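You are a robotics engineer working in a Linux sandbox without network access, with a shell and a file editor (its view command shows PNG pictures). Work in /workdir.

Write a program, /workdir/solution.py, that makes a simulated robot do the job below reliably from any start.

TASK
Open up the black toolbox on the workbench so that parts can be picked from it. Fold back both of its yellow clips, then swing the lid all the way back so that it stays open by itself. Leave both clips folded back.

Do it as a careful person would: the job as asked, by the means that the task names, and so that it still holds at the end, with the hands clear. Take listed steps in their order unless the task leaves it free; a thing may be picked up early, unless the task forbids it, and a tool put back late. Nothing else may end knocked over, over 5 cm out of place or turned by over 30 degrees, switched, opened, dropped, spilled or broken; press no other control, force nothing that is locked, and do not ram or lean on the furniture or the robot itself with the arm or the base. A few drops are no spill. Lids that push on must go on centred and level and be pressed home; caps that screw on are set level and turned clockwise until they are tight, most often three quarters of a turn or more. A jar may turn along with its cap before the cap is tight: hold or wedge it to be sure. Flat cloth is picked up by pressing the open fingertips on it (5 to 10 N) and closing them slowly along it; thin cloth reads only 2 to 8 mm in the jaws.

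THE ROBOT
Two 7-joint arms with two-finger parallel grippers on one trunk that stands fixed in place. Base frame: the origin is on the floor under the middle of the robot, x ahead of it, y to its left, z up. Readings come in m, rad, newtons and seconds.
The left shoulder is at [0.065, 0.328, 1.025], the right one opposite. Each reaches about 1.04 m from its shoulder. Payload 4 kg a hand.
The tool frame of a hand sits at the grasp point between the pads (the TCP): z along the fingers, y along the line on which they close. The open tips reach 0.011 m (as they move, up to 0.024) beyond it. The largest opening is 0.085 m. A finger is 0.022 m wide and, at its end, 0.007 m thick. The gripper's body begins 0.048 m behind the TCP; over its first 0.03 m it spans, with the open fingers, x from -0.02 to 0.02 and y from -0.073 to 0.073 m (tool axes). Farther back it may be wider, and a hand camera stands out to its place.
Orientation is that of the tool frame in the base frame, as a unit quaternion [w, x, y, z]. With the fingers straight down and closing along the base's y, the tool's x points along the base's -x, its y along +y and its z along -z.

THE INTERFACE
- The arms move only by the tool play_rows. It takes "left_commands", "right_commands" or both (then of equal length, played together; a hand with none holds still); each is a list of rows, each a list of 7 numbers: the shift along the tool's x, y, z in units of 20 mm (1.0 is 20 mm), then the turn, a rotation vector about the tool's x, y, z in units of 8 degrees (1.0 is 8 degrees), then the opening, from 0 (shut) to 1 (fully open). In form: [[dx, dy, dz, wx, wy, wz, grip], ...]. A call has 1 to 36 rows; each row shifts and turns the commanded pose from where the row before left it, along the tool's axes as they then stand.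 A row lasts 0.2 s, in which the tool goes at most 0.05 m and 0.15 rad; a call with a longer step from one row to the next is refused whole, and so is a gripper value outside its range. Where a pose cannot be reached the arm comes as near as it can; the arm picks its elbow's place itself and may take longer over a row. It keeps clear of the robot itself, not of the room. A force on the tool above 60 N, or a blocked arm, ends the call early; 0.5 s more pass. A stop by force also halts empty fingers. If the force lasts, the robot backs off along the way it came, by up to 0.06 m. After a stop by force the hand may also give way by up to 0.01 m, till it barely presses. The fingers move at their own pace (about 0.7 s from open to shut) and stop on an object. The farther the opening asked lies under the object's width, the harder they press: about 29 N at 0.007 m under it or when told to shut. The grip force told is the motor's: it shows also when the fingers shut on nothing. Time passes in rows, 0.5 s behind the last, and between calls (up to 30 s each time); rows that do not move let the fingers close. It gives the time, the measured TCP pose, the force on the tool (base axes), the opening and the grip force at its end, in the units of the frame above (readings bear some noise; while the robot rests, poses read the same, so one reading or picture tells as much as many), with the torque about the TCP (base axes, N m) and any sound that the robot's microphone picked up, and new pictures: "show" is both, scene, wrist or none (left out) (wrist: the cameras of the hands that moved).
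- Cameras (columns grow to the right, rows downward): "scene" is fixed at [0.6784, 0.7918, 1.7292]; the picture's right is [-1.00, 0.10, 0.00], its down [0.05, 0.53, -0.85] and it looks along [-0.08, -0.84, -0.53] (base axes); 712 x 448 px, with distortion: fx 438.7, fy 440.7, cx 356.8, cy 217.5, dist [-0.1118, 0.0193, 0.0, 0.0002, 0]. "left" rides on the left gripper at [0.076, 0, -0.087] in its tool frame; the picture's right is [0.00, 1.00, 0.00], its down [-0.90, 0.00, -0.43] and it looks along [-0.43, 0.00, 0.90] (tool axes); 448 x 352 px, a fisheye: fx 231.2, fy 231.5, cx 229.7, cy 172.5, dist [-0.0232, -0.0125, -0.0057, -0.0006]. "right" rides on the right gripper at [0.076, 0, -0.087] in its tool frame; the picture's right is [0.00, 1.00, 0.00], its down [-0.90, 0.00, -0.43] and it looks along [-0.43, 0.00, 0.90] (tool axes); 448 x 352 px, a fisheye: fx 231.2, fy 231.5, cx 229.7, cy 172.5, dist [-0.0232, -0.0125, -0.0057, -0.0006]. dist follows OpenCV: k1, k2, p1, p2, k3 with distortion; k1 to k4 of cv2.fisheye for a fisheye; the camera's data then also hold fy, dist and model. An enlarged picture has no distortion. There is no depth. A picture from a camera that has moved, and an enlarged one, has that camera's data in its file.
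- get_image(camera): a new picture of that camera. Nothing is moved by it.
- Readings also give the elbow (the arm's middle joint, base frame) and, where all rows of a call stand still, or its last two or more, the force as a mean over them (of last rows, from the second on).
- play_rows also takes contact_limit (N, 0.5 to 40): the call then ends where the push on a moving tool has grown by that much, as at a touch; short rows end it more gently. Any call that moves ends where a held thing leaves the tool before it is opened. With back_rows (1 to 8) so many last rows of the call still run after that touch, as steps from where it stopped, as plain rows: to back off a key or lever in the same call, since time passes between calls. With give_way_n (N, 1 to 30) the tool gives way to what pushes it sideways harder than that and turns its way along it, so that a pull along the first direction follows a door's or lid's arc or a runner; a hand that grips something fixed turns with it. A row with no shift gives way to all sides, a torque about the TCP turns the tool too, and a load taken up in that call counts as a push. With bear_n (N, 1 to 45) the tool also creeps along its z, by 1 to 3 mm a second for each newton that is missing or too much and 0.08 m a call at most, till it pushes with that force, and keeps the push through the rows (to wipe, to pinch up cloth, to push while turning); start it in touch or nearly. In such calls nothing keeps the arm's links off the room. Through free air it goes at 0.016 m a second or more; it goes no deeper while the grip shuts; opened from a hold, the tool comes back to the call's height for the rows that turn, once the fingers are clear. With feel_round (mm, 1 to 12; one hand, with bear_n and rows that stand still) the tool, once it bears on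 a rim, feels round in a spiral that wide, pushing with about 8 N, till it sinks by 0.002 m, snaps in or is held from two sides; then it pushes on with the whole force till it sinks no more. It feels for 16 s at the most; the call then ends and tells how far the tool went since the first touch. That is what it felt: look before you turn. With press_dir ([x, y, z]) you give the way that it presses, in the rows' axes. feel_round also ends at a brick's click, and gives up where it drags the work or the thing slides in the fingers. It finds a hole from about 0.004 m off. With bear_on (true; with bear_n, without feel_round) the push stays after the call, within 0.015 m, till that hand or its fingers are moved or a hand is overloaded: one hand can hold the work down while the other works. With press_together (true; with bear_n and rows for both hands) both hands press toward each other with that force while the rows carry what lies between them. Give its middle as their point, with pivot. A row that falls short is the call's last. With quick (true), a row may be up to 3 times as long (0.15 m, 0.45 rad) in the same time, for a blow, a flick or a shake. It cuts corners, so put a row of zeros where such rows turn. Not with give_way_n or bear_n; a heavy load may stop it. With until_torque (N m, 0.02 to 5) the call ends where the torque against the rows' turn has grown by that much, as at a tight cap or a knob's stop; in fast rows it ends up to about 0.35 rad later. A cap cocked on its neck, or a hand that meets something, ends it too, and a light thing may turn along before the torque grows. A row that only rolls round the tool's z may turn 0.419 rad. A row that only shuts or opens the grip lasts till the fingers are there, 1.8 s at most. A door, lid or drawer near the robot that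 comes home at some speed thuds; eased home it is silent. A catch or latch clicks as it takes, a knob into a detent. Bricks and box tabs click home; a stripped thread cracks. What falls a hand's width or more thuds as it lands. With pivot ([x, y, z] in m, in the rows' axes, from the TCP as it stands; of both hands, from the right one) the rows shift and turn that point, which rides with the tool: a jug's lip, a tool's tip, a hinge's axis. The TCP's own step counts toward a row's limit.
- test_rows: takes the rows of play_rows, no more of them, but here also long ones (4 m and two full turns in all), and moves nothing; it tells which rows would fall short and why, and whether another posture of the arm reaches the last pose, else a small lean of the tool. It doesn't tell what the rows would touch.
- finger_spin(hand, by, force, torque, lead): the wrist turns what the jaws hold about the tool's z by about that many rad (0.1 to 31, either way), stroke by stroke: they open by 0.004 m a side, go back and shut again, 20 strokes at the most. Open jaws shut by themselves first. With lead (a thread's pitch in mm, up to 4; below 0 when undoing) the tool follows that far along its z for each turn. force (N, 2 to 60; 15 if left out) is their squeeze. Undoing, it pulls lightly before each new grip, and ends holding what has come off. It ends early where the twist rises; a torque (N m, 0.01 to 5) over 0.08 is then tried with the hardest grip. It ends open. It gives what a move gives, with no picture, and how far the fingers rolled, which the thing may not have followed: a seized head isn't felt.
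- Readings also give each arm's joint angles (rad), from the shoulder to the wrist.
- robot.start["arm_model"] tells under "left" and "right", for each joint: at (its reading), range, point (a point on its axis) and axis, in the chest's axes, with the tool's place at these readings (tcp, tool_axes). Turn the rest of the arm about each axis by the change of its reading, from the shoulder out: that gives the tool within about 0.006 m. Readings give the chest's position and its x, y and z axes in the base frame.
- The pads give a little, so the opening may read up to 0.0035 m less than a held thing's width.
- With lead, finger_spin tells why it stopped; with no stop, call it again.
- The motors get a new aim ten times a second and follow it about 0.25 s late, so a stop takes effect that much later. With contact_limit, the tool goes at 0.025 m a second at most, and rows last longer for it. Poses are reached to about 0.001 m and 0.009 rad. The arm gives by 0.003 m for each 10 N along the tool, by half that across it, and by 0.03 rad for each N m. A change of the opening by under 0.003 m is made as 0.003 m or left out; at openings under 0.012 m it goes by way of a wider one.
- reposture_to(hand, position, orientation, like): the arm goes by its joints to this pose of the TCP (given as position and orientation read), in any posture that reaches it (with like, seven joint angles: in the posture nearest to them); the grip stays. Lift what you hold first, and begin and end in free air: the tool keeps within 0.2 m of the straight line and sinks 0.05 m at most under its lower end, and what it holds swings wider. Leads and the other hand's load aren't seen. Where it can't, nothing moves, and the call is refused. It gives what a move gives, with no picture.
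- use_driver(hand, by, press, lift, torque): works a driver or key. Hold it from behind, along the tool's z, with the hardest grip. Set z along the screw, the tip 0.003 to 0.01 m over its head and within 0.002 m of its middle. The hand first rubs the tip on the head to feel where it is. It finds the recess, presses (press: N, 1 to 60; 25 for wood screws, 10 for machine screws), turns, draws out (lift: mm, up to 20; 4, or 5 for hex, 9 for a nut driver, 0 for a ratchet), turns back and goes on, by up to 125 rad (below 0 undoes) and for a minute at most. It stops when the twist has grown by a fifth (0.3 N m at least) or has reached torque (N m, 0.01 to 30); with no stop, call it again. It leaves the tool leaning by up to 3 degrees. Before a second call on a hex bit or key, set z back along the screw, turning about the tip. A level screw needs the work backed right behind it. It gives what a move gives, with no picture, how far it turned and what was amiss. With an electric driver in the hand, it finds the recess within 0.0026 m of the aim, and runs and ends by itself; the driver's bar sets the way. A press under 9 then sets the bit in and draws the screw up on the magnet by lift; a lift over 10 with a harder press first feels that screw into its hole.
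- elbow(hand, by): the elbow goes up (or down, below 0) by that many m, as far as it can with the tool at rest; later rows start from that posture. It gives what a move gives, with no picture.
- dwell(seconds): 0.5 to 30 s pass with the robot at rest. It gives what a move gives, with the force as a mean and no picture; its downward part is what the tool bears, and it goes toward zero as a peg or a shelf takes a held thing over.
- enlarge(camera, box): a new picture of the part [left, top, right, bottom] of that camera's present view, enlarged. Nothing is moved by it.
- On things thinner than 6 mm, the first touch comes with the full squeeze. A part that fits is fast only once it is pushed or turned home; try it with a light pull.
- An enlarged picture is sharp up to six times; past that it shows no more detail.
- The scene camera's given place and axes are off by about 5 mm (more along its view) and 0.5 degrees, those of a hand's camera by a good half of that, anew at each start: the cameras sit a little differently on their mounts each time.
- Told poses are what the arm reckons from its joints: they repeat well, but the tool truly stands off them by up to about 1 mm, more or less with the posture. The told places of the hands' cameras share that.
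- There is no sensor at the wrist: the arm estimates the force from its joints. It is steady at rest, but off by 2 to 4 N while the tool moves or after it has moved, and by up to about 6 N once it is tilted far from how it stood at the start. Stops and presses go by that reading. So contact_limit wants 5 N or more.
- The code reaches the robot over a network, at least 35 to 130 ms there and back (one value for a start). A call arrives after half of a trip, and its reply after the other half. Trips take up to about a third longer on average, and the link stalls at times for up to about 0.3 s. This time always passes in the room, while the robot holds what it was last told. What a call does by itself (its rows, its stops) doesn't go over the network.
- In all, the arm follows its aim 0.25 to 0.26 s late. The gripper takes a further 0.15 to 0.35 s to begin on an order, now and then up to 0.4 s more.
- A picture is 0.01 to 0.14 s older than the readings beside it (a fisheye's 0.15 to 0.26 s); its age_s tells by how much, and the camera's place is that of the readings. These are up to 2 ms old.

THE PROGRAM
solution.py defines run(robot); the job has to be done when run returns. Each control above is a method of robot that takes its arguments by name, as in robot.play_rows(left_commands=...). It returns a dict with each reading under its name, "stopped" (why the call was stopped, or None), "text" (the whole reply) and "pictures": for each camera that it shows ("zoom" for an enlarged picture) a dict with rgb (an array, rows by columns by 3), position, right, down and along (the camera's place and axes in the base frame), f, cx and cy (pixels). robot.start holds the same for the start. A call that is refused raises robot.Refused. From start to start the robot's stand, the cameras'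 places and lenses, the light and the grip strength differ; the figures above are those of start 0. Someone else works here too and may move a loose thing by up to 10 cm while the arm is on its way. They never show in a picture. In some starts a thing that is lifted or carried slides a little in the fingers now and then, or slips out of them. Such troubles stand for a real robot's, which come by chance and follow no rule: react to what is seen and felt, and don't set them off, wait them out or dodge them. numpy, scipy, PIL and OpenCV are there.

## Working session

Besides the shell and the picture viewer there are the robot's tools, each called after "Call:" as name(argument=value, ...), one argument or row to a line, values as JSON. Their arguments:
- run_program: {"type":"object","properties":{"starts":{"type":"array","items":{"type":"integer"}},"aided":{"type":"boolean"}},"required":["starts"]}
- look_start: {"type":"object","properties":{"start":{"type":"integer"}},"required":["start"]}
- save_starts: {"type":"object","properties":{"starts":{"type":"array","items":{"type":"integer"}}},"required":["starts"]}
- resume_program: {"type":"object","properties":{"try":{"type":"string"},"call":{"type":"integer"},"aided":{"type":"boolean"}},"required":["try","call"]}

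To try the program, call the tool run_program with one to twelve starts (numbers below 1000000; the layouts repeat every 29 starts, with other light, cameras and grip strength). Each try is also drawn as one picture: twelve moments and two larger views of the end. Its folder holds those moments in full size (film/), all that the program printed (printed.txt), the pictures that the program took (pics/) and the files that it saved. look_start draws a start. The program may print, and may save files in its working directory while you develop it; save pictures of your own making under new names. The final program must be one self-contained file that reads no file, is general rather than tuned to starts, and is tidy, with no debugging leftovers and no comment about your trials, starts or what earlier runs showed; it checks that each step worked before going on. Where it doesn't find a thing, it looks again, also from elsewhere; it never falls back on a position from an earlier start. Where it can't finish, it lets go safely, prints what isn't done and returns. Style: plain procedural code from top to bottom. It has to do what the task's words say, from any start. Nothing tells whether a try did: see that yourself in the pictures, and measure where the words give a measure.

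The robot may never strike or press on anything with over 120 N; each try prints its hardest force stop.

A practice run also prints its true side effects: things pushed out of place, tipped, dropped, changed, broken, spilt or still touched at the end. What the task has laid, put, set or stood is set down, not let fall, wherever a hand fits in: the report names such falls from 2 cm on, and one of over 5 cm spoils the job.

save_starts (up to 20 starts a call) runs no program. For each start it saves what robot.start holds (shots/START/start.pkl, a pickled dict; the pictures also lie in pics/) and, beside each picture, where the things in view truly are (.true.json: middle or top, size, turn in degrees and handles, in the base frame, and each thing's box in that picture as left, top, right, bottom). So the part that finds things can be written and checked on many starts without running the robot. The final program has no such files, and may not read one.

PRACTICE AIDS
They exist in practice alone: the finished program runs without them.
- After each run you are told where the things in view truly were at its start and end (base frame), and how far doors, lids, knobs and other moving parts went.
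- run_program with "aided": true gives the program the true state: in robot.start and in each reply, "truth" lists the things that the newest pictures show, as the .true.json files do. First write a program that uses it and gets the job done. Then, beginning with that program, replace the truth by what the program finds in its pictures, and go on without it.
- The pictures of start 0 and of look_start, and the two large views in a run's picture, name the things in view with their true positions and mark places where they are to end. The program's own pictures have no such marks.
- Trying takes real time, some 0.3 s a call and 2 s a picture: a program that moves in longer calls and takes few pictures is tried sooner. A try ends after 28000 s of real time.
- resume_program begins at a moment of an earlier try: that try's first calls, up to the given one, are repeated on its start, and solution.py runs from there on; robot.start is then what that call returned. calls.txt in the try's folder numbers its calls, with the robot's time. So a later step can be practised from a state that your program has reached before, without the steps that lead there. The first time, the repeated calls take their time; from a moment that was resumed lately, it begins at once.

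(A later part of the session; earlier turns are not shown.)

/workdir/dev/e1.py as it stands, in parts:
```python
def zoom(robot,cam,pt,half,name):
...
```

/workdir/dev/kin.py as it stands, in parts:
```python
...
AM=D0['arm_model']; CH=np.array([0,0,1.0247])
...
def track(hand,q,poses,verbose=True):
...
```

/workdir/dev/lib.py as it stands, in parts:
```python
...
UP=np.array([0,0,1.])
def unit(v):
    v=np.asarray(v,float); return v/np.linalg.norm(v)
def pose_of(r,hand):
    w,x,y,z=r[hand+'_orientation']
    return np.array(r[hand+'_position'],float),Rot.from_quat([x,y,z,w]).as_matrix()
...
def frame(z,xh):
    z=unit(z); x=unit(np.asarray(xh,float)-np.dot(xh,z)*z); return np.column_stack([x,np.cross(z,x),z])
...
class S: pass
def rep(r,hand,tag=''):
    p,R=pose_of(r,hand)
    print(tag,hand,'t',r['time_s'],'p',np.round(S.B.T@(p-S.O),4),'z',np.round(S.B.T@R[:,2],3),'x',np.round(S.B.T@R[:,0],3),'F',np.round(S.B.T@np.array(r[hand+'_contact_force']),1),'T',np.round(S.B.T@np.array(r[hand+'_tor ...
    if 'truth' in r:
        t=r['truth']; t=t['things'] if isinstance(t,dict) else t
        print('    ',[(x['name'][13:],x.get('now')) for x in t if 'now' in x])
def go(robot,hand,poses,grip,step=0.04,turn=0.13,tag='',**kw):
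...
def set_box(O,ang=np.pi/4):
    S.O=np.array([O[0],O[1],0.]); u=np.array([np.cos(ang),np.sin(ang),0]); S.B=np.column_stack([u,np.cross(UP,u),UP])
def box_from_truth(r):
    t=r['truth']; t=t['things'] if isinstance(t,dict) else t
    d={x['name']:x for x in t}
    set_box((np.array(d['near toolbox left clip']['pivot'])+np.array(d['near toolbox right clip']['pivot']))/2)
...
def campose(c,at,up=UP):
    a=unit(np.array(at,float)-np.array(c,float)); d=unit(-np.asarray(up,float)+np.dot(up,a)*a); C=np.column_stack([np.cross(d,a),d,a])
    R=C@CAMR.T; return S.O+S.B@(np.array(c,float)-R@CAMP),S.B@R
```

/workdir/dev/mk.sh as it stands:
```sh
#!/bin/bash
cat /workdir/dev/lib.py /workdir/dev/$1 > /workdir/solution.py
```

```bash
cd /workdir; ls runs/003_start0 runs/003_start0/*/ | head -60; head -c 3500 runs/003_start0/printed.txt; cat > dev/mont.py <<'E'
import sys
from PIL import Image
out=sys.argv[1]; cols=int(sys.argv[2]); ims=[Image.open(f).convert('RGB') for f in sys.argv[3:]]
w=max(i.width for i in ims); h=max(i.height for i in ims)
M=Image.new('RGB',(w*cols,h*((len(ims)+cols-1)//cols)))
for k,i in enumerate(ims): M.paste(i,(w*(k%cols),h*(k//cols)))
M.save(out)
E
cd runs/003_start0; python3 ../../dev/mont.py ../../pics/a.png 3 $(find . -name 'a_front.png') $(find . -name 'a_handle.png') $(find . -name 'b_clip.png') $(find . -name 'c_clip.png') $(find . -name 'c_handle.png') $(find . -name 'd_clip.png')
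```

```text
runs/003_start0:
a_front.png
a_front_full.png
a_handle.png
a_handle_full.png
b_clip.png
b_clip_full.png
c_clip.png
c_clip_full.png
c_handle.png
c_handle_full.png
calls.txt
d_clip.png
d_clip_full.png
d_side_full.png
film
film.png
pics
printed.txt
solution.py

runs/003_start0/film/:
00_0s.png
01_0s.png
02_5s.png
03_5s.png
04_5s.png
05_11s.png
06_11s.png
07_18s.png
08_18s.png
09_18s.png
10_19s.png
11_19s.png

runs/003_start0/pics/:
000_left.json
000_left.png
000_right.json
000_right.png
000_scene.json
000_scene.png
002_left.json
002_left.png
003_zoom.json
003_zoom.png
004_left.json
004_left.png
005_zoom.json
005_zoom.png
008_left.json
008_left.png
009_zoom.json
009_zoom.png
012_left.json
012_left.png
013_zoom.json
013_zoom.png
014_left.json
014_left.png
[{'name': 'near toolbox left clip', 'centre': [0.839, 0.165, 0.995], 'handles': [[0.834, 0.17, 1.034]], 'moves': 'turns', 'axis': [-0.71, -0.71, 0.0], 'pivot': [0.846, 0.158, 0.95], 'now': 0.0, 'shut_open': [0.0, 100.0]}, {'name': 'near toolbox right clip', 'centre': [0.612, -0.061, 0.995], 'handles': [[0.608, -0.056, 1.034]], 'moves': 'turns', 'axis': [-0.71, -0.71, 0.0], 'pivot': [0.62, -0.069, 0.95], 'now': 0.0, 'shut_open': [0.0, 100.0]}, {'name': 'near toolbox lid', 'centre': [0.834, -0.056, 1.031], 'handles': [[0.715, 0.063, 1.032]], 'moves': 'turns', 'axis': [0.71, 0.71, 0.0], 'pivot': [0.933, -0.156, 1.001], 'now': -0.0, 'shut_open': [0.0, 105.0]}]
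front left t 4.6 p [5.0000e-04 2.5100e-01 1.1156e+00] z [-0.002 -0.995 -0.103] x [-0.    -0.103  0.995] F [-0.1  0.4  1.7] T [ 0.42  0.54 -0.49] w 0.0853 0.0 q [ 1.84 -1.23  1.39  2.3  -0.42 -0.22  1.6 ] stop None 
     [('left clip', 0.0), ('right clip', 0.0), ('lid', -0.0)]
time_s: 4.6
left_position: [0.5559, 0.2223, 1.1156]
left_orientation: [0.257, 0.686, -0.285, 0.619]
left_contact_force: [-0.4, 0.2, 1.7]
left_torque: [-0.09, 0.68, -0.49]
left_gripper_width: 0.0853
left_gripper_force: 0.0
left_joint angles: [1.838, -1.232, 1.388, 2.302, -0.421, -0.225, 1.597]
left_elbow: [0.175, 0.7081, 1.171]
right_position: [0.3731, -0.336, 1.129]
right_orientation: [-0.001, 0.0, 1.0, 0.001]
right_contact_force: [-0.5, -0.4, 0.0]
right_torque: [-0.06, -0.12, -0.09]
right_gripper_width: 0.0853
right_gripper_force: 0.3
right_joint angles: [2.039, -0.735, 1.047, 1.618, 0.651, 1.876, 2.238]
right_elbow: [0.1931, -0.5739, 1.3411]
left joints allow a turn about the tool's z of: [3.316, -5.76]
chest position: [-0.0, 0.0002, 1.0247]
chest axes: [[1.0, 0.0, 0.0], [0.0, 1.0, 0.0], [0.0, 0.0, 1.0]]
a_front {'position': array([0.4998, 0.2775, 1.2004]), 'right': array([-0.7086, -0.7057, -0.0023]), 'down': array([-0.3663,  0.3705, -0.8536]), 'along': array([ 0.6032, -0.6039, -0.521 ]), 'f': 252.4, 'cx': 225.3, 'cy': 224.8, 'age_s': 0.218, 'rgb': (448, 448, 3)}
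a_handle {'position': array([0.4996, 0.2773, 1.2005]), 'right': array([-0.7089, -0.7053, -0.0035]), 'down': array([-0.3655,  0.3715, -0.8535]), 'along': array([ 0.6033, -0.6037, -0.5212]), 'f': 823.0, 'cx': 226.7, 'cy': 265.8, 'age_s': 0.233, 'rgb': (448, 448, 3)}
frontclip left t 7.8 p [0.1591 0.1286 0.9902] z [-0.001 -0.998  0.056] x [0.001 0.056 0.998] F [-0.2  0.6  0.3] T [ 0.12  0.36 -0.15] w 0.0853 0.1 q [ 2.15 -1.75  1.56  1.7  -0.05  0.08  1.8 ] stop None 
     [('left clip', 0.0), ('right clip', 0.0), ('lid', -0.0)]
b_clip {'position': array([0.6902, 0.312 , 1.0614]), 'right': array([-0.7088, -0.7054, -0.0009]), 'down': array([-0.2671,  0.2696, -0.9252]), 'along': array([ 0.6529, -0.6556, -0.3794]), 'f': 680.7, 'cx': 229.7, 'cy': 313.8, 'age_s': 0.24, 'rgb': (448, 448, 3)}
topclip left t 11.3 p [0.0996 0.0706 1.1707] z [ 0.001 -0.478 -0.878] x [ 0.002 -0.878  0.478] F [-0.7  2.3  0.6] T [-0.16  0.08 -0.34] w 0.0853 0.0 q [ 3.06 -0.85  2.33  0.38  0.39  1.57  0.5 ] stop None 
     [('left clip', 0.0), ('right clip', 0.0), ('lid', -0.0)]
c_clip {'position': array([0.771 , 0.1467, 1.2833]), 'right': array([-0.7064, -0.7078, -0.0014]), 'down': array([-0.7067,  0.7054, -0.0546]), 'along': array([ 0.0397, -0.0376, -0.9986]), 'f': 929.6, 'cx': 466.9, 'cy': 311.7, 'age_s': 0.241, 'rgb': (448, 448, 3)}
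c_handle {'position': array([0.7709, 0.1468, 1.2835]), 'right': array([-0.7066, -0.7076, -0.0015]), 'down': array([-0.7064,  0.7057, -0.0551]), 'along':
```

View /workdir/pics/a.png

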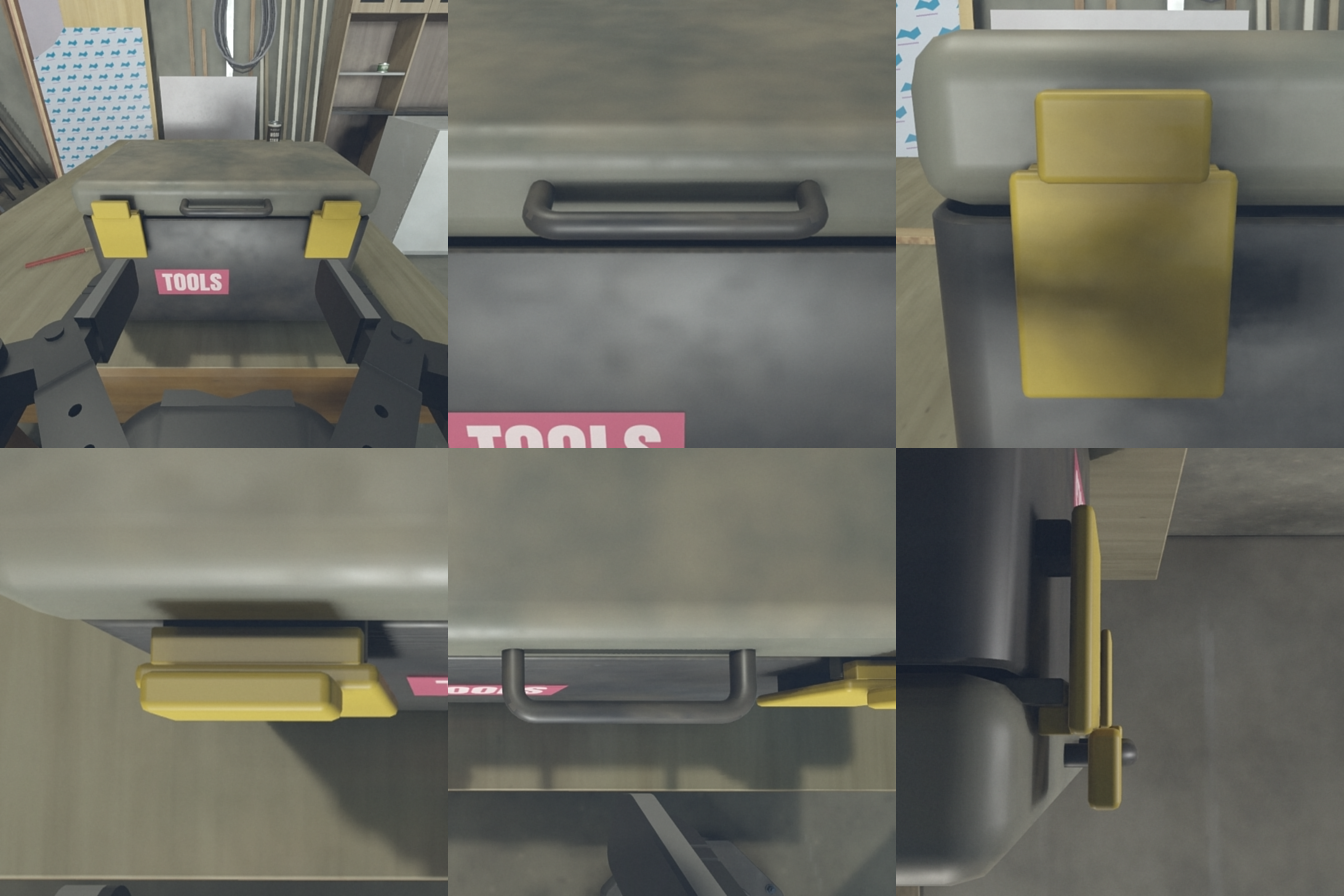

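```bash
cd /workdir; ls runs/003_start0/pics | grep zoom.json; cat > dev/meas.py <<'E'
import json,sys
sys.path.insert(0,'/workdir/dev')
from lib import *
def cam(f): 
    c=json.load(open(f)); return {k:(np.array(v) if isinstance(v,list) else v) for k,v in c.items()}
def hit(c,x,y,ax,val):
    d=S.B.T@(c['along']+(x-c['cx'])/c['f']*c['right']+(y-c['cy'])/c['f']*c['down']); o=S.B.T@(c['position']-S.O)
    return np.round(o+d*(val-o[ax])/d[ax],4)
E
cat > dev/t2.py <<'E'
from meas import *
set_box([0.733,0.0445]); P='/workdir/runs/003_start0/pics/'
import glob
fs=sorted(glob.glob(P+'*zoom.json')); a,ah,b,c,ch,d=[cam(f) for f in fs]
print('side, u=-0.19 (plate edge)')
for nm,x,y,u in [('plate bottom in',1072,505,-.19),('plate bottom out',1088,505,-.19),('plate top in',1070,733,-.19),('plate top out',1090,733,-.19),('tab low in',1089,728,-.183),('tab top in',1088,808,-.183),('tab top out',1112,808,-.183),('hook in',1040,733,-.185),('hook low',1040,707,-.185),('lip out',1066,690,-.185),('lip low',1066,679,-.185),('block',1035,520,-.185),('block',1035,576,-.185),('lid front',1030,790,-.21),('lid top',960,885,-.22),('lid low',960,675,-.22),('handle out',1137,752,-.05),('handle top',1120,766,-.055),('handle low',1120,738,-.055)]:
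    print(nm,hit(d,x-896,y-448,0,u))
print('front clip')
for nm,x,y,n in [('plate tl',1010,172,.013),('plate tr',1238,172,.013),('plate bl',1023,398,.013),('plate br',1226,398,.013),('tab tl',1035,92,.021),('tab tr',1212,92,.021),('tab bl',1039,183,.021),('tab br',1208,183,.021),('lid left',913,100,-0.015),('lid top',1100,30,-0.02),('lid bottom',1300,205,-0.01),('body left',934,215,-0.01)]:
    print(nm,hit(b,x-896,y,1,n))
print('top')
for nm,x,y,z in [('tab l in',140,672,1.045),('tab r in',335,672,1.045),('tab out',230,708,1.045),('lid front',230,620,1.04),('hook',152,628,1.022),('hook',362,628,1.022)]:
    print(nm,hit(c,x,y-448,2,z))
for nm,x,y,z in [('h l out',503,680,1.032),('h l in',524,680,1.032),('h r in',731,680,1.032),('h r out',756,680,1.032),('bar in',630,701,1.032),('bar out',630,724,1.032),('lid',630,654,1.035)]:
    print(nm,hit(ch,x-448,y-448,2,z))
print('front')
for nm,x,y,ax,v in [('lid tl',75,183,2,1.055),('lid tr',379,183,2,1.055),('lid bl',115,140,2,1.061),('lid br',325,140,2,1.061),('body bottom',220,322,1,-0.007)]:
    print(nm,hit(a,x,y,ax,v))
E
cd dev; python3 t2.py
```

```text
003_zoom.json
005_zoom.json
009_zoom.json
013_zoom.json
015_zoom.json
020_zoom.json
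side, u=-0.19 (plate edge)
plate bottom in [-0.19    0.0018  0.9434]
plate bottom out [-0.19    0.0075  0.9434]
plate top in [-0.19    0.0022  1.0225]
plate top out [-0.19    0.0088  1.0225]
tab low in [-0.183   0.0081  1.021 ]
tab top in [-0.183   0.008   1.0469]
tab top out [-0.183   0.016   1.0469]
hook in [-0.185  -0.0083  1.0226]
hook low [-0.185  -0.0085  1.0139]
lip out [-1.8500e-01  2.0000e-04  1.0083e+00]
lip low [-1.8500e-01  2.0000e-04  1.0045e+00]
block [-0.185  -0.012   0.9474]
block [-0.185  -0.0114  0.9682]
lid front [-0.21   -0.0079  1.0386]
lid top [-0.22   -0.0251  1.0626]
lid low [-0.22   -0.028   1.0055]
handle out [-0.05    0.027   1.0343]
handle top [-0.055   0.0181  1.041 ]
handle low [-0.055   0.0181  1.027 ]
front clip
plate tl [0.1933 0.013  1.0231]
plate tr [0.1245 0.013  1.023 ]
plate bl [0.1939 0.013  0.9454]
plate br [0.1238 0.013  0.9453]
tab tl [0.1836 0.021  1.0467]
tab tr [0.1344 0.021  1.0466]
tab bl [0.1838 0.021  1.0214]
tab br [0.1344 0.021  1.0213]
lid left [ 0.2284 -0.015   1.0415]
lid top [ 0.1666 -0.02    1.0628]
lid bottom [ 0.0988 -0.01    1.0074]
body left [ 0.2242 -0.01    1.0041]
top
tab l in [0.1839 0.0098 1.045 ]
tab r in [0.1336 0.0097 1.045 ]
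tab out [0.1605 0.0191 1.045 ]
lid front [ 0.1622 -0.0048  1.04  ]
hook [ 0.1889 -0.0063  1.022 ]
hook [ 0.1293 -0.0063  1.022 ]
h l out [0.0647 0.0067 1.032 ]
h l in [0.0537 0.0067 1.032 ]
h r in [-0.055   0.0066  1.032 ]
h r out [-0.0681  0.0066  1.032 ]
bar in [-0.0017  0.0177  1.032 ]
bar out [-0.0015  0.0298  1.032 ]
lid [-1.000e-03 -6.500e-03  1.035e+00]
front
lid tl [ 0.2284 -0.0321  1.055 ]
lid tr [-0.2329 -0.0285  1.055 ]
lid bl [ 0.2602 -0.2857  1.061 ]
lid br [-0.2352 -0.2797  1.061 ]
body bottom [ 0.011  -0.007   0.7623]
```

```bash
cd /workdir; cat >> dev/lib.py <<'E'
def rotu(deg): return Rot.from_rotvec([np.radians(deg),0,0]).as_matrix()
def tilted(t):
    t=np.radians(t); return frame([0,-np.sin(t),-np.cos(t)],[0,-np.cos(t),np.sin(t)])
def Wm(p,R): return S.O+S.B@np.array(p,float),S.B@R
def swung(p,R,piv,deg):
    Q=rotu(deg); piv=np.array(piv,float); return Wm(piv+Q@(np.array(p,float)-piv),Q@R)
def snap(robot,cam,name):
    Image.fromarray(robot.get_image(camera=cam)['pictures'][cam]['rgb']).save(name+'.png')
def hold(robot,hand,grip,n=1,tag='',**kw):
    S.r=robot.play_rows(**{hand+'_commands':[[0,0,0,0,0,0,grip]]*n},**kw); rep(S.r,hand,tag); return S.r
np.set_printoptions(suppress=True,linewidth=200)
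E
cat > dev/e2.py <<'E'
def run(robot):
    S.r=robot.start; box_from_truth(S.r)
    R=tilted(42); p=np.array([0.16,0.024,1.047]); piv=[0,0,0.95]
    go(robot,'left',[Wm([0.05,0.25,1.15],tilted(60)),Wm(p-0.08*R[:,2],R)],1,tag='pre')
    go(robot,'left',[Wm(p,R)],1,step=0.01,tag='at',contact_limit=10,show='wrist')
    hold(robot,'left',0,tag='shut',show='both')
    for a in (3,6,9,12,16,20,25,30,40,50,60):
        go(robot,'left',[swung(p,R,piv,-a)],0,tag='a%d'%a,turn=0.05)
        print([l for l in S.r['text'].split('\n') if 'sound' in l or 'heard' in l])
    hold(robot,'left',0,tag='held',show='both')
    hold(robot,'left',1,tag='open',show='both')
    S.r=robot.dwell(seconds=2)
    hold(robot,'left',1,tag='open',show='both')
E
dev/mk.sh e2.py; cat > dev/t1.py <<'E'
from kin import *
set_box([0.733,0.0445])
qL=AM['left']['at']; qR=AM['right']['at']
R=tilted(42); p=np.array([0.16,0.024,1.047]); piv=[0,0,0.95]
track('left',qL,[Wm([0.05,0.25,1.15],tilted(60)),Wm(p-0.08*R[:,2],R),Wm(p,R)]+[swung(p,R,piv,-a) for a in (20,40,60,80,100)])
E
cd dev; python3 t1.py
```

```text
left [0.05 0.25 1.15] err 0.0000 [ 1.76 -0.56  1.63  1.86 -0.4   0.51  1.17] elbow [-0.09  0.79  1.39] wrist [0.05 0.52 1.3 ]
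left [0.16  0.078 1.106] err 0.0001 [ 2.76 -0.78  2.4   0.92  0.03  1.    0.73] elbow [-0.01  0.55  1.33] wrist [0.16 0.28 1.34]
left [0.16  0.024 1.047] err 0.0000 [ 2.87 -0.9   2.45  0.87  0.07  0.91  0.71] elbow [0.   0.5  1.29] wrist [0.16 0.23 1.28]
left [0.16  0.056 1.033] err 0.0001 [ 2.49 -0.98  2.08  1.38 -0.09  0.36  1.07] elbow [0.07 0.62 1.26] wrist [0.16 0.33 1.18]
left [0.16  0.081 1.009] err 0.0001 [ 2.27 -1.44  1.7   1.61  0.04  0.06  1.41] elbow [0.14 0.7  1.09] wrist [0.16 0.39 1.05]
left [0.16  0.096 0.978] err 0.0000 [ 2.26 -2.01  1.37  1.59  0.27  0.16  1.71] elbow [0.11 0.7  0.85] wrist [0.16 0.4  0.91]
left [0.16  0.1   0.943] err 0.0001 [ 2.35 -2.12  1.55  1.32 -0.73  0.7   2.79] elbow [0.09 0.67 0.81] wrist [0.16 0.36 0.78]
left [0.16  0.091 0.91 ] err 0.0001 [ 2.7  -2.16  1.63  0.76 -0.96  1.4   2.81] elbow [0.06 0.55 0.8 ] wrist [0.16 0.28 0.67]
```

Call:
run_program(
  starts=[0],
  aided=true,
)

```text
start 0: the program ran to its end; ended at 30 s after 18 calls; force stops 0; side effects: toolbox lid was not taken as far as it goes; picture: runs/004_start0/film.png
truly, at the start (base frame, m): near toolbox left clip middle [0.839, 0.165, 0.995], turned to 0.0 degrees (shut 0.0, open 100.0); near toolbox right clip middle [0.612, -0.061, 0.995], turned to 0.0 degrees (shut 0.0, open 100.0); near toolbox lid middle [0.834, -0.056, 1.031], turned to -0.0 degrees (shut 0.0, open 105.0)
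truly, at the end (base frame, m): near toolbox left clip middle [0.812, 0.189, 0.963], turned to 59.8 degrees (shut 0.0, open 100.0); near toolbox right clip middle [0.614, -0.064, 0.995], turned to 0.0 degrees (shut 0.0, open 100.0); near toolbox lid middle [0.835, -0.056, 1.031], turned to -0.0 degrees (shut 0.0, open 105.0); near toolbox middle [0.831, -0.052, 0.88], turned -134.0 degrees
truly, parts that move: near toolbox left clip turns from 0 (shut) to 100 (open) degrees: 0 at the start, 0 to 59.9 on the way, 59.8 at the end; near toolbox right clip turns from 0 (shut) to 100 (open) degrees: 0 at the start, 0 to 0 on the way, 0 at the end; near toolbox lid turns from 0 (shut) to 105 (open) degrees: -0 at the start, -0 to -0 on the way, -0 at the end
 -0.02  0.46  0.96] stop None 
     [('left clip', 0.1), ('right clip', 0.0), ('lid', -0.0)]
[]
a20 left t 17.7 p [0.1684 0.0668 1.0306] z [ 0.014 -0.878 -0.478] x [-0.008 -0.478  0.878] F [-3.2  7.4 13. ] T [-0.37  0.04  0.  ] w 0.0499 28.7 q [ 2.46 -0.98  2.06  1.39 -0.02  0.36  1.03] stop None 
     [('left clip', 18.6), ('right clip', 0.0), ('lid', -0.0)]
[]
a25 left t 18.6 p [0.169  0.0679 1.0282] z [ 0.013 -0.916 -0.401] x [-0.002 -0.401  0.916] F [ 5.7 13.  14.4] T [-0.02  0.33 -0.57] w 0.0499 28.3 q [ 2.4  -1.07  1.96  1.44 -0.    0.27  1.1 ] stop None 
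     [('left clip', 19.8), ('right clip', 0.0), ('lid', -0.0)]
[]
a30 left t 19.6 p [0.1587 0.0672 1.0188] z [ 0.012 -0.954 -0.3  ] x [ 0.001 -0.3    0.954] F [ 7.7  6.3 10. ] T [-0.38  0.21 -0.18] w 0.0499 28.6 q [ 2.35 -1.19  1.86  1.54  0.03  0.13  1.18] stop None 
     [('left clip', 28.7), ('right clip', 0.0), ('lid', -0.0)]
[]
a40 left t 20.9 p [0.1587 0.0791 1.0052] z [ 0.002 -0.99  -0.141] x [-0.001 -0.141  0.99 ] F [4.9 1.8 6.2] T [-0.12 -0.16  0.34] w 0.0499 29.7 q [ 2.28 -1.45  1.7   1.61  0.13  0.05  1.33] stop None 
     [('left clip', 39.9), ('right clip', 0.0), ('lid', -0.0)]
[]
a50 left t 22.3 p [0.1586 0.0876 0.9907] z [-0.001 -1.     0.027] x [-0.002  0.027  1.   ] F [ 4.  -0.4  2.8] T [ 0.18 -0.3   0.57] w 0.0499 28.9 q [ 2.25 -1.73  1.55  1.63  0.25  0.06  1.48] stop None 
     [('left clip', 50.2), ('right clip', 0.0), ('lid', -0.0)]
[]
a60 left t 23.6 p [0.1578 0.0938 0.9753] z [-0.003 -0.98   0.197] x [-0.001  0.197  0.98 ] F [ 4.7 -5.2  1.9] T [ 0.46 -0.28  0.18] w 0.0499 28.9 q [ 2.27 -2.02  1.37  1.59  0.35  0.16  1.64] stop None 
     [('left clip', 59.9), ('right clip', 0.0), ('lid', -0.0)]
[]
held left t 24.4 p [0.1577 0.0939 0.9754] z [-0.004 -0.98   0.199] x [-0.001  0.199  0.98 ] F [ 3.7 -4.7  2.2] T [ 0.48 -0.21  0.54] w 0.0499 28.6 q [ 2.27 -2.02  1.37  1.59  0.35  0.16  1.64] stop None 
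     [('left clip', 59.9), ('right clip', 0.0), ('lid', -0.0)]
open left t 26.9 p [0.1576 0.0938 0.9756] z [-0.024 -0.979  0.204] x [0.023 0.203 0.979] F [-0.6 -0.5  0.5] T [-0.04  0.49 -0.31] w 0.0853 0.0 q [ 2.27 -2.02  1.36  1.57  0.34  0.2   1.62] stop None 
     [('left clip', 59.8), ('right clip', 0.0), ('lid', -0.0)]
open left t 30.2 p [0.1578 0.0939 0.9754] z [-0.024 -0.979  0.204] x [0.023 0.203 0.979] F [-0.8 -0.2  0.6] T [-0.    0.47 -0.25] w 0.0853 0.1 q [ 2.27 -2.02  1.36  1.57  0.34  0.2   1.63] stop None 
     [('left clip', 59.8), ('right clip', 0.0), ('lid', -0.0)]
```

```bash
cd /workdir/runs/004_start0; head -n 32 printed.txt | grep -v '^\[\]' | cut -c1-210; ls pics | grep png; python3 ../../dev/mont.py ../../pics/a.png 2 $(ls pics/*_left.png | sed -n '3p;6p') $(ls pics/*scene.png | sed -n '2p;4p')
```

```text
pre left t 6.3 p [0.1593 0.0783 1.1073] z [ 0.002 -0.667 -0.745] x [ 0.003 -0.745  0.667] F [ 0.5  2.2 -0.1] T [-0.05  0.02 -0.45] w 0.0853 0.0 q [ 2.75 -0.78  2.38  0.92  0.05  1.    0.71] stop None 
     [('left clip', 0.0), ('right clip', 0.0), ('lid', -0.0)]
at left t 10.1 p [0.16   0.024  1.0464] z [-0.007 -0.667 -0.745] x [-0.003 -0.745  0.667] F [-1.3  1.7 -1. ] T [-0.06 -0.23 -0.01] w 0.0853 0.0 q [ 2.87 -0.91  2.43  0.86  0.09  0.93  0.71] stop None 
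     [('left clip', 0.0), ('right clip', 0.0), ('lid', -0.0)]
shut left t 12.3 p [0.1606 0.024  1.0463] z [-0.    -0.67  -0.742] x [-0.004 -0.742  0.67 ] F [0.2 2.5 0.5] T [ 0.04  0.31 -0.97] w 0.0499 28.9 q [ 2.86 -0.9   2.42  0.87  0.09  0.91  0.71] stop None 
     [('left clip', -0.0), ('right clip', 0.0), ('lid', -0.0)]
a3 left t 13.3 p [0.1602 0.0265 1.0457] z [ 0.002 -0.709 -0.705] x [-0.    -0.705  0.709] F [ 2.1 -7.6  0.2] T [ 0.13 -0.41  0.27] w 0.0499 28.4 q [ 2.81 -0.89  2.38  0.96  0.07  0.81  0.74] stop None 
     [('left clip', 0.1), ('right clip', 0.0), ('lid', -0.0)]
a6 left t 14.1 p [0.158  0.0329 1.0453] z [ 0.006 -0.747 -0.665] x [ 0.005 -0.665  0.747] F [ 0.8 -6.9 -0.9] T [ 0.03 -0.24 -0.35] w 0.0499 28.9 q [ 2.74 -0.87  2.34  1.07  0.04  0.7   0.78] stop None 
     [('left clip', 0.1), ('right clip', 0.0), ('lid', -0.0)]
a9 left t 14.8 p [0.1579 0.0377 1.0448] z [-0.002 -0.779 -0.627] x [ 0.004 -0.627  0.779] F [-4.  -5.9  2.4] T [-0.15 -0.33  0.43] w 0.0499 28.4 q [ 2.69 -0.88  2.28  1.14  0.02  0.64  0.82] stop None 
     [('left clip', 0.1), ('right clip', 0.0), ('lid', -0.0)]
a12 left t 15.8 p [0.1576 0.0416 1.0439] z [-0.005 -0.809 -0.588] x [ 0.002 -0.588  0.809] F [-4.7 -8.8  7.6] T [-0.11  0.06  0.57] w 0.0499 28.9 q [ 2.63 -0.9   2.22  1.2  -0.    0.56  0.87] stop None 
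     [('left clip', 0.1), ('right clip', 0.0), ('lid', -0.0)]
a16 left t 16.7 p [0.1584 0.0479 1.0428] z [-0.012 -0.856 -0.517] x [-0.003 -0.517  0.856] F [-3.9 -8.1 13.8] T [-0.33  0.57 -0.49] w 0.0505 28.5 q [ 2.55 -0.94  2.12  1.29 -0.02  0.46  0.96] stop None 
     [('left clip', 0.1), ('right clip', 0.0), ('lid', -0.0)]
a20 left t 17.7 p [0.1684 0.0668 1.0306] z [ 0.014 -0.878 -0.478] x [-0.008 -0.478  0.878] F [-3.2  7.4 13. ] T [-0.37  0.04  0.  ] w 0.0499 28.7 q [ 2.46 -0.98  2.06  1.39 -0.02  0.36  1.03] stop None 
     [('left clip', 18.6), ('right clip', 0.0), ('lid', -0.0)]
a25 left t 18.6 p [0.169  0.0679 1.0282] z [ 0.013 -0.916 -0.401] x [-0.002 -0.401  0.916] F [ 5.7 13.  14.4] T [-0.02  0.33 -0.57] w 0.0499 28.3 q [ 2.4  -1.07  1.96  1.44 -0.    0.27  1.1 ] stop None 
     [('left clip', 19.8), ('right clip', 0.0), ('lid', -0.0)]
a30 left t 19.6 p [0.1587 0.0672 1.0188] z [ 0.012 -0.954 -0.3  ] x [ 0.001 -0.3    0.954] F [ 7.7  6.3 10. ] T [-0.38  0.21 -0.18] w 0.0499 28.6 q [ 2.35 -1.19  1.86  1.54  0.03  0.13  1.18] stop None 
     [('left clip', 28.7), ('right clip', 0.0), ('lid', -0.0)]
a40 left t 20.9 p [0.1587 0.0791 1.0052] z [ 0.002 -0.99  -0.141] x [-0.001 -0.141  0.99 ] F [4.9 1.8 6.2] T [-0.12 -0.16  0.34] w 0.0499 29.7 q [ 2.28 -1.45  1.7   1.61  0.13  0.05  1.33] stop None 
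     [('left clip', 39.9), ('right clip', 0.0), ('lid', -0.0)]
000_left.png
000_right.png
000_scene.png
003_left.png
004_left.png
004_scene.png
018_left.png
018_scene.png
019_left.png
019_scene.png
021_left.png
021_scene.png
```

View /workdir/pics/a.png

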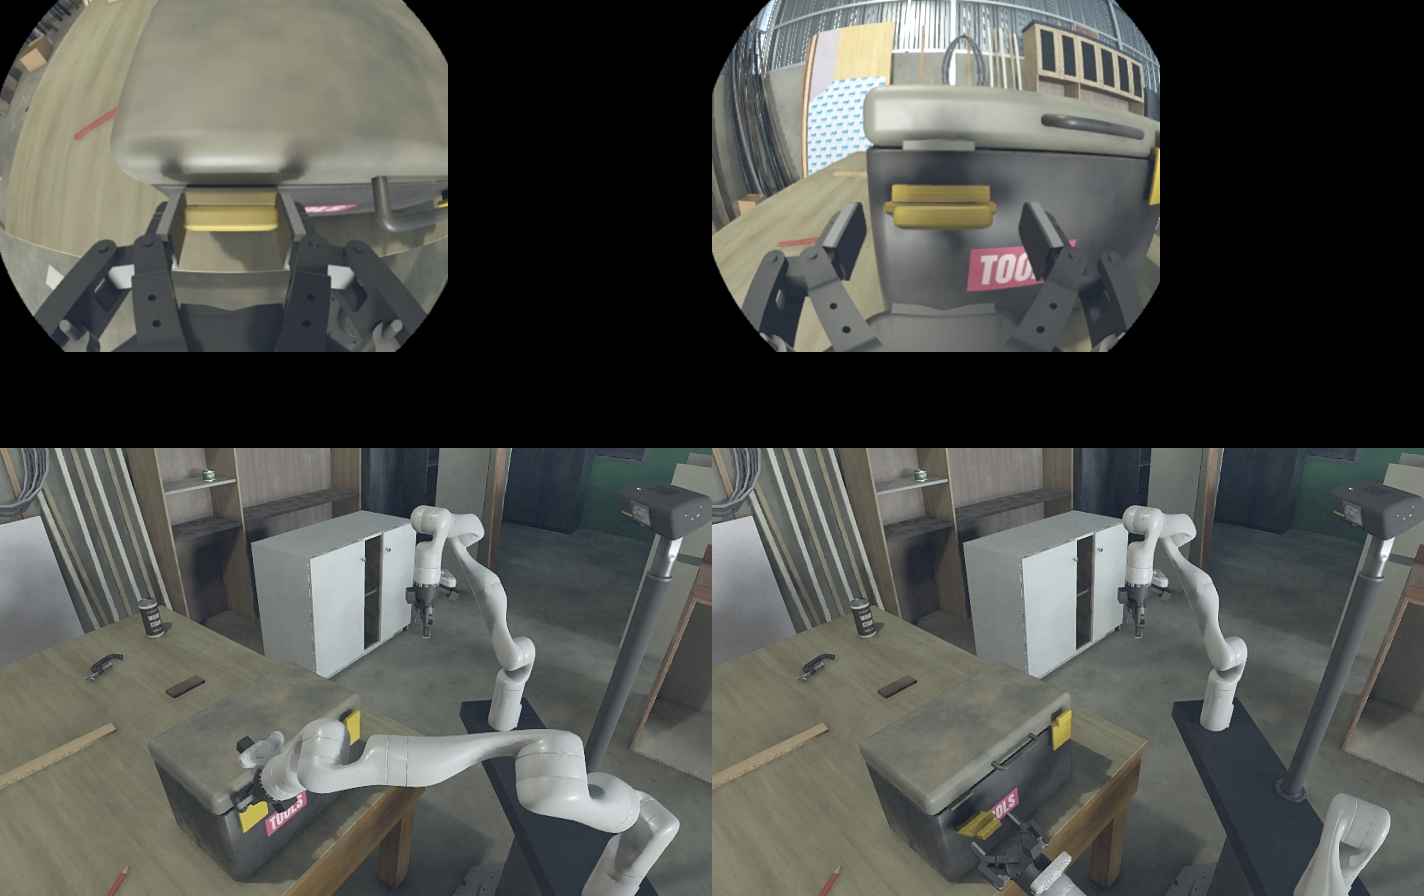

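```bash
cd /workdir; cat >> dev/lib.py <<'E'
STANDS=[(0.733,0.0445),(0.592,0.0445),(0.627,0.080),(0.662,0.0445)]
HINGE=np.array([0,-0.283,1.001])
def clip_pose(u,a,tilt,back=0.0):
    c=np.array([u,0,0.95])+rotu(-a)@np.array([0,0.017,0.089]); R=tilted(tilt)
    return Wm(c-(0.014+back)*R[:,2],R)
def press_pose(u,n,z,tilt):
    p=S.O+S.B@np.array([u,n,z]); h=p-np.array([0.065,-0.328,0]); h[2]=0; h=unit(h); t=np.radians(tilt)
    return p,frame(np.sin(t)*h-np.cos(t)*UP,-h)
def handle_pose(th,back=0.0,tilt=90,sgn=1):
    R=tilted(tilt)@Rot.from_rotvec([0,0,sgn*np.pi/2]).as_matrix()
    return swung(np.array([0,0.026,1.032])-(0.003+back)*R[:,2],R,HINGE,th)
def side_pose(th,r=0.2,psi=0,back=0.0,sgn=1):
    ps=np.radians(psi); R=frame([np.cos(ps),-np.sin(ps),0],[0,sgn,0])
    return swung(np.array([-0.212,-0.283+r,1.032])-back*R[:,2],R,HINGE,th)
E
cat > dev/t1.py <<'E'
from kin import *
for O in STANDS[:2]:
  set_box(O); print(O)
  qL=AM['left']['at']; qR=AM['right']['at']
  q=track('right',qR,[press_pose(-0.03,-0.13,1.2,35),press_pose(-0.03,-0.13,1.08,35)])
  for psi,r in ((0,0.2),(-25,0.2),(20,0.15)):
    for sgn in (1,-1):
      print(psi,r,sgn)
      track('right',q,[press_pose(-0.3,-0.13,1.25,45),side_pose(30,r,psi,0.06,sgn),side_pose(30,r,psi,0,sgn),side_pose(70,r,psi,0,sgn),side_pose(105,r,psi,0,sgn)])
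E
cd dev; python3 t1.py
```

```text
(0.733, 0.0445)
right [-0.03 -0.13  1.2 ] err 0.0734 [ 3.02 -0.96  1.47  0.67  1.45  1.39  2.73] elbow [-0.52 -0.05  1.27] wrist [-0.26 -0.08  1.44]
right [-0.03 -0.13  1.08] err 0.0636 [ 3.02 -1.11  1.48  0.86  1.55  1.35  2.63] elbow [-0.5  -0.08  1.22] wrist [-0.21 -0.07  1.33]
0 0.2 1
right [-0.3  -0.13  1.25] err 0.0000 [ 2.33 -0.78  1.03  1.46  1.35  1.51  2.32] elbow [-0.74 -0.08  1.33] wrist [-0.47  0.    1.47]
right [-0.272 -0.125  1.128] err 0.0000 [ 2.1  -1.73  1.04  2.09  1.91  0.59  0.65] elbow [-0.84 -0.19  0.96] wrist [-0.58 -0.13  1.13]
right [-0.212 -0.125  1.128] err 0.0000 [ 2.25 -1.73  1.06  2.    2.04  0.6   0.59] elbow [-0.78 -0.2   0.96] wrist [-0.52 -0.13  1.13]
right [-0.212 -0.244  1.2  ] err 0.0000 [ 2.28 -1.63  0.92  1.56  1.43  0.66  0.53] elbow [-0.77 -0.21  1.  ] wrist [-0.52 -0.24  1.2 ]
right [-0.212 -0.365  1.186] err 0.0000 [ 2.38 -1.63  0.83  1.08  1.12  0.85  0.46] elbow [-0.72 -0.21  1.  ] wrist [-0.52 -0.36  1.19]
0 0.2 -1
right [-0.3  -0.13  1.25] err 0.0000 [ 2.33 -0.78  1.03  1.46  1.35  1.51  2.32] elbow [-0.74 -0.08  1.33] wrist [-0.47  0.    1.47]
right [-0.272 -0.125  1.128] err 0.0001 [ 1.96 -1.4   1.4   2.1   2.54  0.16  2.99] elbow [-0.89 -0.17  1.1 ] wrist [-0.58 -0.13  1.13]
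right [-0.212 -0.125  1.128] err 0.0000 [ 2.12 -1.42  1.4   2.    2.56  0.24  3.  ] elbow [-0.83 -0.2   1.09] wrist [-0.52 -0.13  1.13]
right [-0.212 -0.244  1.2  ] err 0.0000 [ 2.12 -1.02  1.79  1.56  2.14 -0.4   2.39] elbow [-0.81 -0.14  1.25] wrist [-0.52 -0.24  1.2 ]
right [-0.212 -0.365  1.186] err 0.0000 [ 2.3  -1.04  2.17  1.08  2.2  -0.8   1.58] elbow [-0.74 -0.15  1.24] wrist [-0.52 -0.36  1.19]
-25 0.2 1
right [-0.3  -0.13  1.25] err 0.0000 [ 2.33 -0.78  1.03  1.46  1.35  1.51  2.32] elbow [-0.74 -0.08  1.33] wrist [-0.47  0.    1.47]
right [-0.266 -0.147  1.115] err 0.0000 [ 2.27 -2.02  0.83  1.65  0.93  0.83  1.9 ] elbow [-0.77 -0.17  0.84] wrist [-0.55 -0.26  1.05]
right [-0.212 -0.125  1.128] err 0.0000 [ 2.37 -1.97  0.87  1.63  0.98  0.72  1.87] elbow [-0.73 -0.18  0.86] wrist [-0.49 -0.24  1.06]
right [-0.212 -0.244  1.2  ] err 0.0000 [ 2.38 -1.91  0.85  1.45  0.77  0.52  1.42] elbow [-0.72 -0.19  0.89] wrist [-0.49 -0.29  1.08]
right [-0.212 -0.365  1.186] err 0.0000 [ 2.36 -1.86  0.94  1.28  0.6   0.36  1.03] elbow [-0.73 -0.19  0.91] wrist [-0.49 -0.33  1.06]
-25 0.2 -1
right [-0.3  -0.13  1.25] err 0.0000 [ 2.33 -0.78  1.03  1.46  1.35  1.51  2.32] elbow [-0.74 -0.08  1.33] wrist [-0.47  0.    1.47]
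right [-0.266 -0.147  1.115] err 0.0001 [ 2.05 -1.51  1.61  1.66  2.66 -0.65  3.02] elbow [-0.85 -0.19  1.06] wrist [-0.55 -0.26  1.05]
right [-0.212 -0.125  1.128] err 0.0000 [ 2.17 -1.51  1.56  1.64  2.66 -0.53  3.02] elbow [-0.8  -0.2   1.06] wrist [-0.49 -0.24  1.06]
right [-0.212 -0.244  1.2  ] err 0.0000 [ 2.2  -1.51  1.53  1.45  2.34 -0.55  2.6 ] elbow [-0.79 -0.21  1.06] wrist [-0.49 -0.29  1.08]
right [-0.212 -0.365  1.186] err 0.0000 [ 2.23 -1.53  1.57  1.29  2.1  -0.49  2.21] elbow [-0.78 -0.21  1.05] wrist [-0.49 -0.33  1.06]
20 0.15 1
right [-0.3  -0.13  1.25] err 0.0000 [ 2.33 -0.78  1.03  1.46  1.35  1.51  2.32] elbow [-0.74 -0.08  1.33] wrist [-0.47  0.    1.47]
right [-0.268 -0.151  1.113] err 0.0000 [ 2.18 -1.56  1.05  2.2   2.28  1.    0.14] elbow [-0.81 -0.2   1.04] wrist [-0.56 -0.06  1.17]
right [-0.212 -0.169  1.103] err 0.0000 [ 2.3  -1.58  1.11  2.06  2.36  0.96  0.17] elbow [-0.76 -0.21  1.03] wrist [-0.5  -0.08  1.16]
right [-0.212 -0.261  1.153] err 0.0000 [ 2.3  -1.49  0.96  1.51  1.58  0.95  0.32] elbow [-0.75 -0.21  1.06] wrist [-0.5  -0.22  1.25]
right [-0.212 -0.352  1.138] err 0.0000 [ 2.45 -1.49  0.85  0.87  1.2   1.21  0.43] elbow [-0.7  -0.21  1.06] wrist [-0.5  -0.38  1.24]
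20 0.15 -1
right [-0.3  -0.13  1.25] err 0.0000 [ 2.33 -0.78  1.03  1.46  1.35  1.51  2.32] elbow [-0.74 -0.08  1.33] wrist [-0.47  0.    1.47]
right [-0.268 -0.151  1.113] err 0.0000 [ 2.07 -1.34  1.26  2.2   2.4   0.76  2.99] elbow [-0.85 -0.18  1.13] wrist [-0.56 -0.06  1.17]
right [-0.212 -0.169  1.103] err 0.0000 [ 2.21 -1.37  1.33  2.07  2.46  0.75  3.01] elbow [-0.79 -0.2   1.11] wrist [-0.5  -0.08  1.16]
right [-0.212 -0.261  1.153] err 0.0001 [ 2.33 -0.64  2.33  1.51  2.08 -0.55  2.12] elbow [-0.73 -0.04  1.36] wrist [-0.5  -0.22  1.25]
right [-0.212 -0.352  1.138] err 0.0000 [ 2.51 -0.93  2.61  0.86  2.3  -1.09  1.27] elbow [-0.67 -0.12  1.28] wrist [-0.5  -0.38  1.24]
(0.592, 0.0445)
right [-0.03 -0.13  1.2 ] err 0.0000 [ 2.92 -0.79  1.49  1.05  1.22  1.46  2.59] elbow [-0.47 -0.13  1.32] wrist [-0.2  -0.06  1.45]
right [-0.03 -0.13  1.08] err 0.0000 [ 2.82 -0.9   1.54  1.41  1.32  1.24  2.37] elbow [-0.49 -0.18  1.29] wrist [-0.2  -0.06  1.33]
0 0.2 1
right [-0.3  -0.13  1.25] err 0.0000 [ 1.92 -0.68  0.68  1.74  1.09  1.48  2.2 ] elbow [-0.74 -0.13  1.36] wrist [-0.48 -0.    1.47]
right [-0.272 -0.125  1.128] err 0.0001 [ 1.83 -1.6   1.04  2.49  2.12  0.56  0.15] elbow [-0.85 -0.26  1.02] wrist [-0.58 -0.13  1.13]
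right [-0.212 -0.125  1.128] err 0.0000 [ 2.05 -1.62  1.06  2.42  2.29  0.7   0.08] elbow [-0.76 -0.29  1.01] wrist [-0.52 -0.13  1.13]
right [-0.212 -0.244  1.2  ] err 0.0000 [ 1.95 -1.51  1.03  2.    1.52  0.48  0.12] elbow [-0.8  -0.28  1.05] wrist [-0.52 -0.24  1.2 ]
right [-0.212 -0.365  1.186] err 0.0000 [ 2.03 -1.63  0.97  1.63  1.11  0.66  0.14] elbow [-0.77 -0.29  1.  ] wrist [-0.52 -0.36  1.19]
0 0.2 -1
right [-0.3  -0.13  1.25] err 0.0000 [ 1.92 -0.68  0.68  1.74  1.09  1.48  2.2 ] elbow [-0.74 -0.13  1.36] wrist [-0.48 -0.    1.47]
right [-0.272 -0.125  1.128] err 0.0067 [ 1.75 -1.46  1.18  2.49  2.39  0.39  3.01] elbow [-0.87 -0.24  1.08] wrist [-0.58 -0.13  1.13]
right [-0.212 -0.125  1.128] err 0.0000 [ 1.98 -1.49  1.19  2.42  2.48  0.56  2.98] elbow [-0.79 -0.28  1.06] wrist [-0.52 -0.13  1.13]
right [-0.212 -0.244  1.2  ] err 0.0002 [ 1.77 -1.02  1.52  2.01  1.84 -0.26  2.71] elbow [-0.83 -0.19  1.25] wrist [-0.52 -0.24  1.2 ]
right [-0.212 -0.365  1.186] err 0.0000 [ 1.92 -0.92  1.94  1.63  2.04 -0.69  1.85] elbow [-0.77 -0.2   1.28] wrist [-0.52 -0.36  1.19]
-25 0.2 1
right [-0.3  -0.13  1.25] err 0.0000 [ 1.92 -0.68  0.68  1.74  1.09  1.48  2.2 ] elbow [-0.74 -0.13  1.36] wrist [-0.48 -0.    1.47]
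right [-0.266 -0.147  1.115] err 0.0000 [ 1.95 -2.02  1.01  2.1   0.91  0.62  1.72] elbow [-0.79 -0.24  0.85] wrist [-0.55 -0.26  1.05]
right [-0.212 -0.125  1.128] err 0.0000 [ 2.05 -1.92  1.09  2.11  1.02  0.43  1.62] elbow [-0.75 -0.27  0.89] wrist [-0.49 -0.24  1.06]
right [-0.212 -0.244  1.2  ] err 0.0000 [ 2.04 -1.87  1.08  1.95  0.75  0.23  1.24] elbow [-0.76 -0.28  0.91] wrist [-0.49 -0.29  1.08]
right [-0.212 -0.365  1.186] err 0.0000 [ 2.02 -1.84  1.17  1.81  0.5   0.07  0.93] elbow [-0.77 -0.28  0.92] wrist [-0.49 -0.33  1.06]
-25 0.2 -1
right [-0.3  -0.13  1.25] err 0.0000 [ 1.92 -0.68  0.68  1.74  1.09  1.48  2.2 ] elbow [-0.74 -0.13  1.36] wrist [-0.48 -0.    1.47]
right [-0.266 -0.147  1.115] err 0.0001 [ 1.78 -1.57  1.52  2.1   2.72 -0.45  3.  ] elbow [-0.86 -0.25  1.03] wrist [-0.55 -0.26  1.05]
right [-0.212 -0.125  1.128] err 0.0000 [ 1.94 -1.59  1.46  2.11  2.69 -0.28  3.02] elbow [-0.8  -0.28  1.02] wrist [-0.49 -0.24  1.06]
right [-0.212 -0.244  1.2  ] err 0.0000 [ 1.95 -1.65  1.35  1.95  2.33 -0.25  2.69] elbow [-0.8  -0.28  1.  ] wrist [-0.49 -0.29  1.08]
right [-0.212 -0.365  1.186] err 0.0000 [ 1.97 -1.74  1.3   1.81  2.06 -0.13  2.45] elbow [-0.79 -0.28  0.96] wrist [-0.49 -0.33  1.06]
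20 0.15 1
right [-0.3  -0.13  1.25] err 0.0000 [ 1.92 -0.68  0.68  1.74  1.09  1.48  2.2 ] elbow [-0.74 -0.13  1.36] wrist [-0.48 -0.    1.47]
right [-0.268 -0.151  1.113] err 0.0164 [ 2.61 -1.75  0.18  2.49  1.97  1.97  0.31] elbow [-0.53 -0.29  0.95] wrist [-0.56 -0.08  1.18]
right [-0.212 -0.169  1.103] err 0.0063 [ 2.74 -1.87  0.3   2.46  2.26  1.92  0.44] elbow [-0.49 -0.26  0.9 ] wrist [-0.5  -0.08  1.16]
right [-0.212 -0.261  1.153] err 0.0000 [ 2.71 -1.77  0.04  1.93  2.01  1.93  0.2 ] elbow [-0.49 -0.27  0.94] wrist [-0.5  -0.22  1.25]
right [-0.212 -0.352  1.138] err 0.0000 [ 2.69 -1.77 -0.09  1.45  1.92  1.9   0.07] elbow [-0.5  -0.28  0.94] wrist [-0.5  -0.38  1.24]
20 0.15 -1
right [-0.3  -0.13  1.25] err 0.0000 [ 1.92 -0.68  0.68  1.74  1.09  1.48  2.2 ] elbow [-0.74 -0.13  1.36] wrist [-0.48 -0.    1.47]
right [-0.268 -0.151  1.113] err 0.0178 [ 1.94 -1.34  0.92  2.5   2.11  0.99  2.99] elbow [-0.8  -0.27  1.12] wrist [-0.56 -0.08  1.18]
right [-0.212 -0.169  1.103] err 0.0075 [ 2.17 -1.45  1.02  2.48  2.34  1.18  2.97] elbow [-0.71 -0.3   1.08] wrist [-0.5  -0.08  1.16]
right [-0.212 -0.261  1.153] err 0.0287 [ 2.01 -1.43  0.95  1.99  1.65  0.89  3.02] elbow [-0.78 -0.28  1.09] wrist [-0.51 -0.22  1.24]
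right [-0.212 -0.352  1.138] err 0.0675 [ 2.21 -1.7   0.68  1.54  1.42  1.28  3.02] elbow [-0.69 -0.3   0.97] wrist [-0.51 -0.37  1.22]
```

```bash
cd /workdir; cat > dev/e3.py <<'E'
def run(robot):
    S.r=robot.start; box_from_truth(S.r)
    go(robot,'right',[press_pose(-0.25,-0.13,1.2,30),press_pose(-0.08,-0.13,1.12,45)],0,tag='over')
    go(robot,'right',[press_pose(-0.08,-0.13,1.05,45)],0,step=0.01,tag='touch',contact_limit=8)
    p,R=pose_of(S.r,'right')
    hold(robot,'right',0,n=12,tag='bear',bear_n=30,bear_on=True,press_dir=list(R.T@-UP),show='both')
    print(S.r['text'][-600:])
    for u in (0.16,-0.16):
        go(robot,'left',[Wm([u*0.5,0.22,1.15],tilted(50)),clip_pose(u,0,42,0.08)],1,tag='pre')
        go(robot,'left',[clip_pose(u,0,42)],1,step=0.01,tag='at',contact_limit=10,show='wrist')
        hold(robot,'left',0,tag='shut')
        for a in (2,4,6,8,10,13,16,20,30,45,60,75,90,96,100,103):
            go(robot,'left',[clip_pose(u,a,42+a*(0.2 if u>0 else 0))],0,tag='a%d'%a,step=0.008)
        rep(S.r,'right')
        hold(robot,'left',0,tag='held',show='both')
        hold(robot,'left',1,tag='open')
        go(robot,'left',[clip_pose(u,100,50,0.08)],1,tag='back',show='both')
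    go(robot,'left',[campose([0,0.33,1.3],[0,0,1.0])],1,tag='front',show='both')
    go(robot,'left',[handle_pose(0,0.08,70)],0.6,tag='preh',show='wrist')
    go(robot,'left',[handle_pose(0,0,70)],0.6,tag='ath',contact_limit=10,step=0.01,show='wrist')
    hold(robot,'left',0,tag='shut',show='both')
    go(robot,'right',[press_pose(-0.12,-0.13,1.15,45),press_pose(-0.35,-0.13,1.25,45)],1,tag='off')
    for th in (2,5,10,15,20,25):
        go(robot,'left',[handle_pose(th,0,70)],0,tag='th%d'%th,step=0.015)
    go(robot,'right',[side_pose(25,0.2,0,0.1)],1,tag='pres',show='both')
    snap(robot,'left','l.png')
E
dev/mk.sh e3.py
```

```text
(no output)
```

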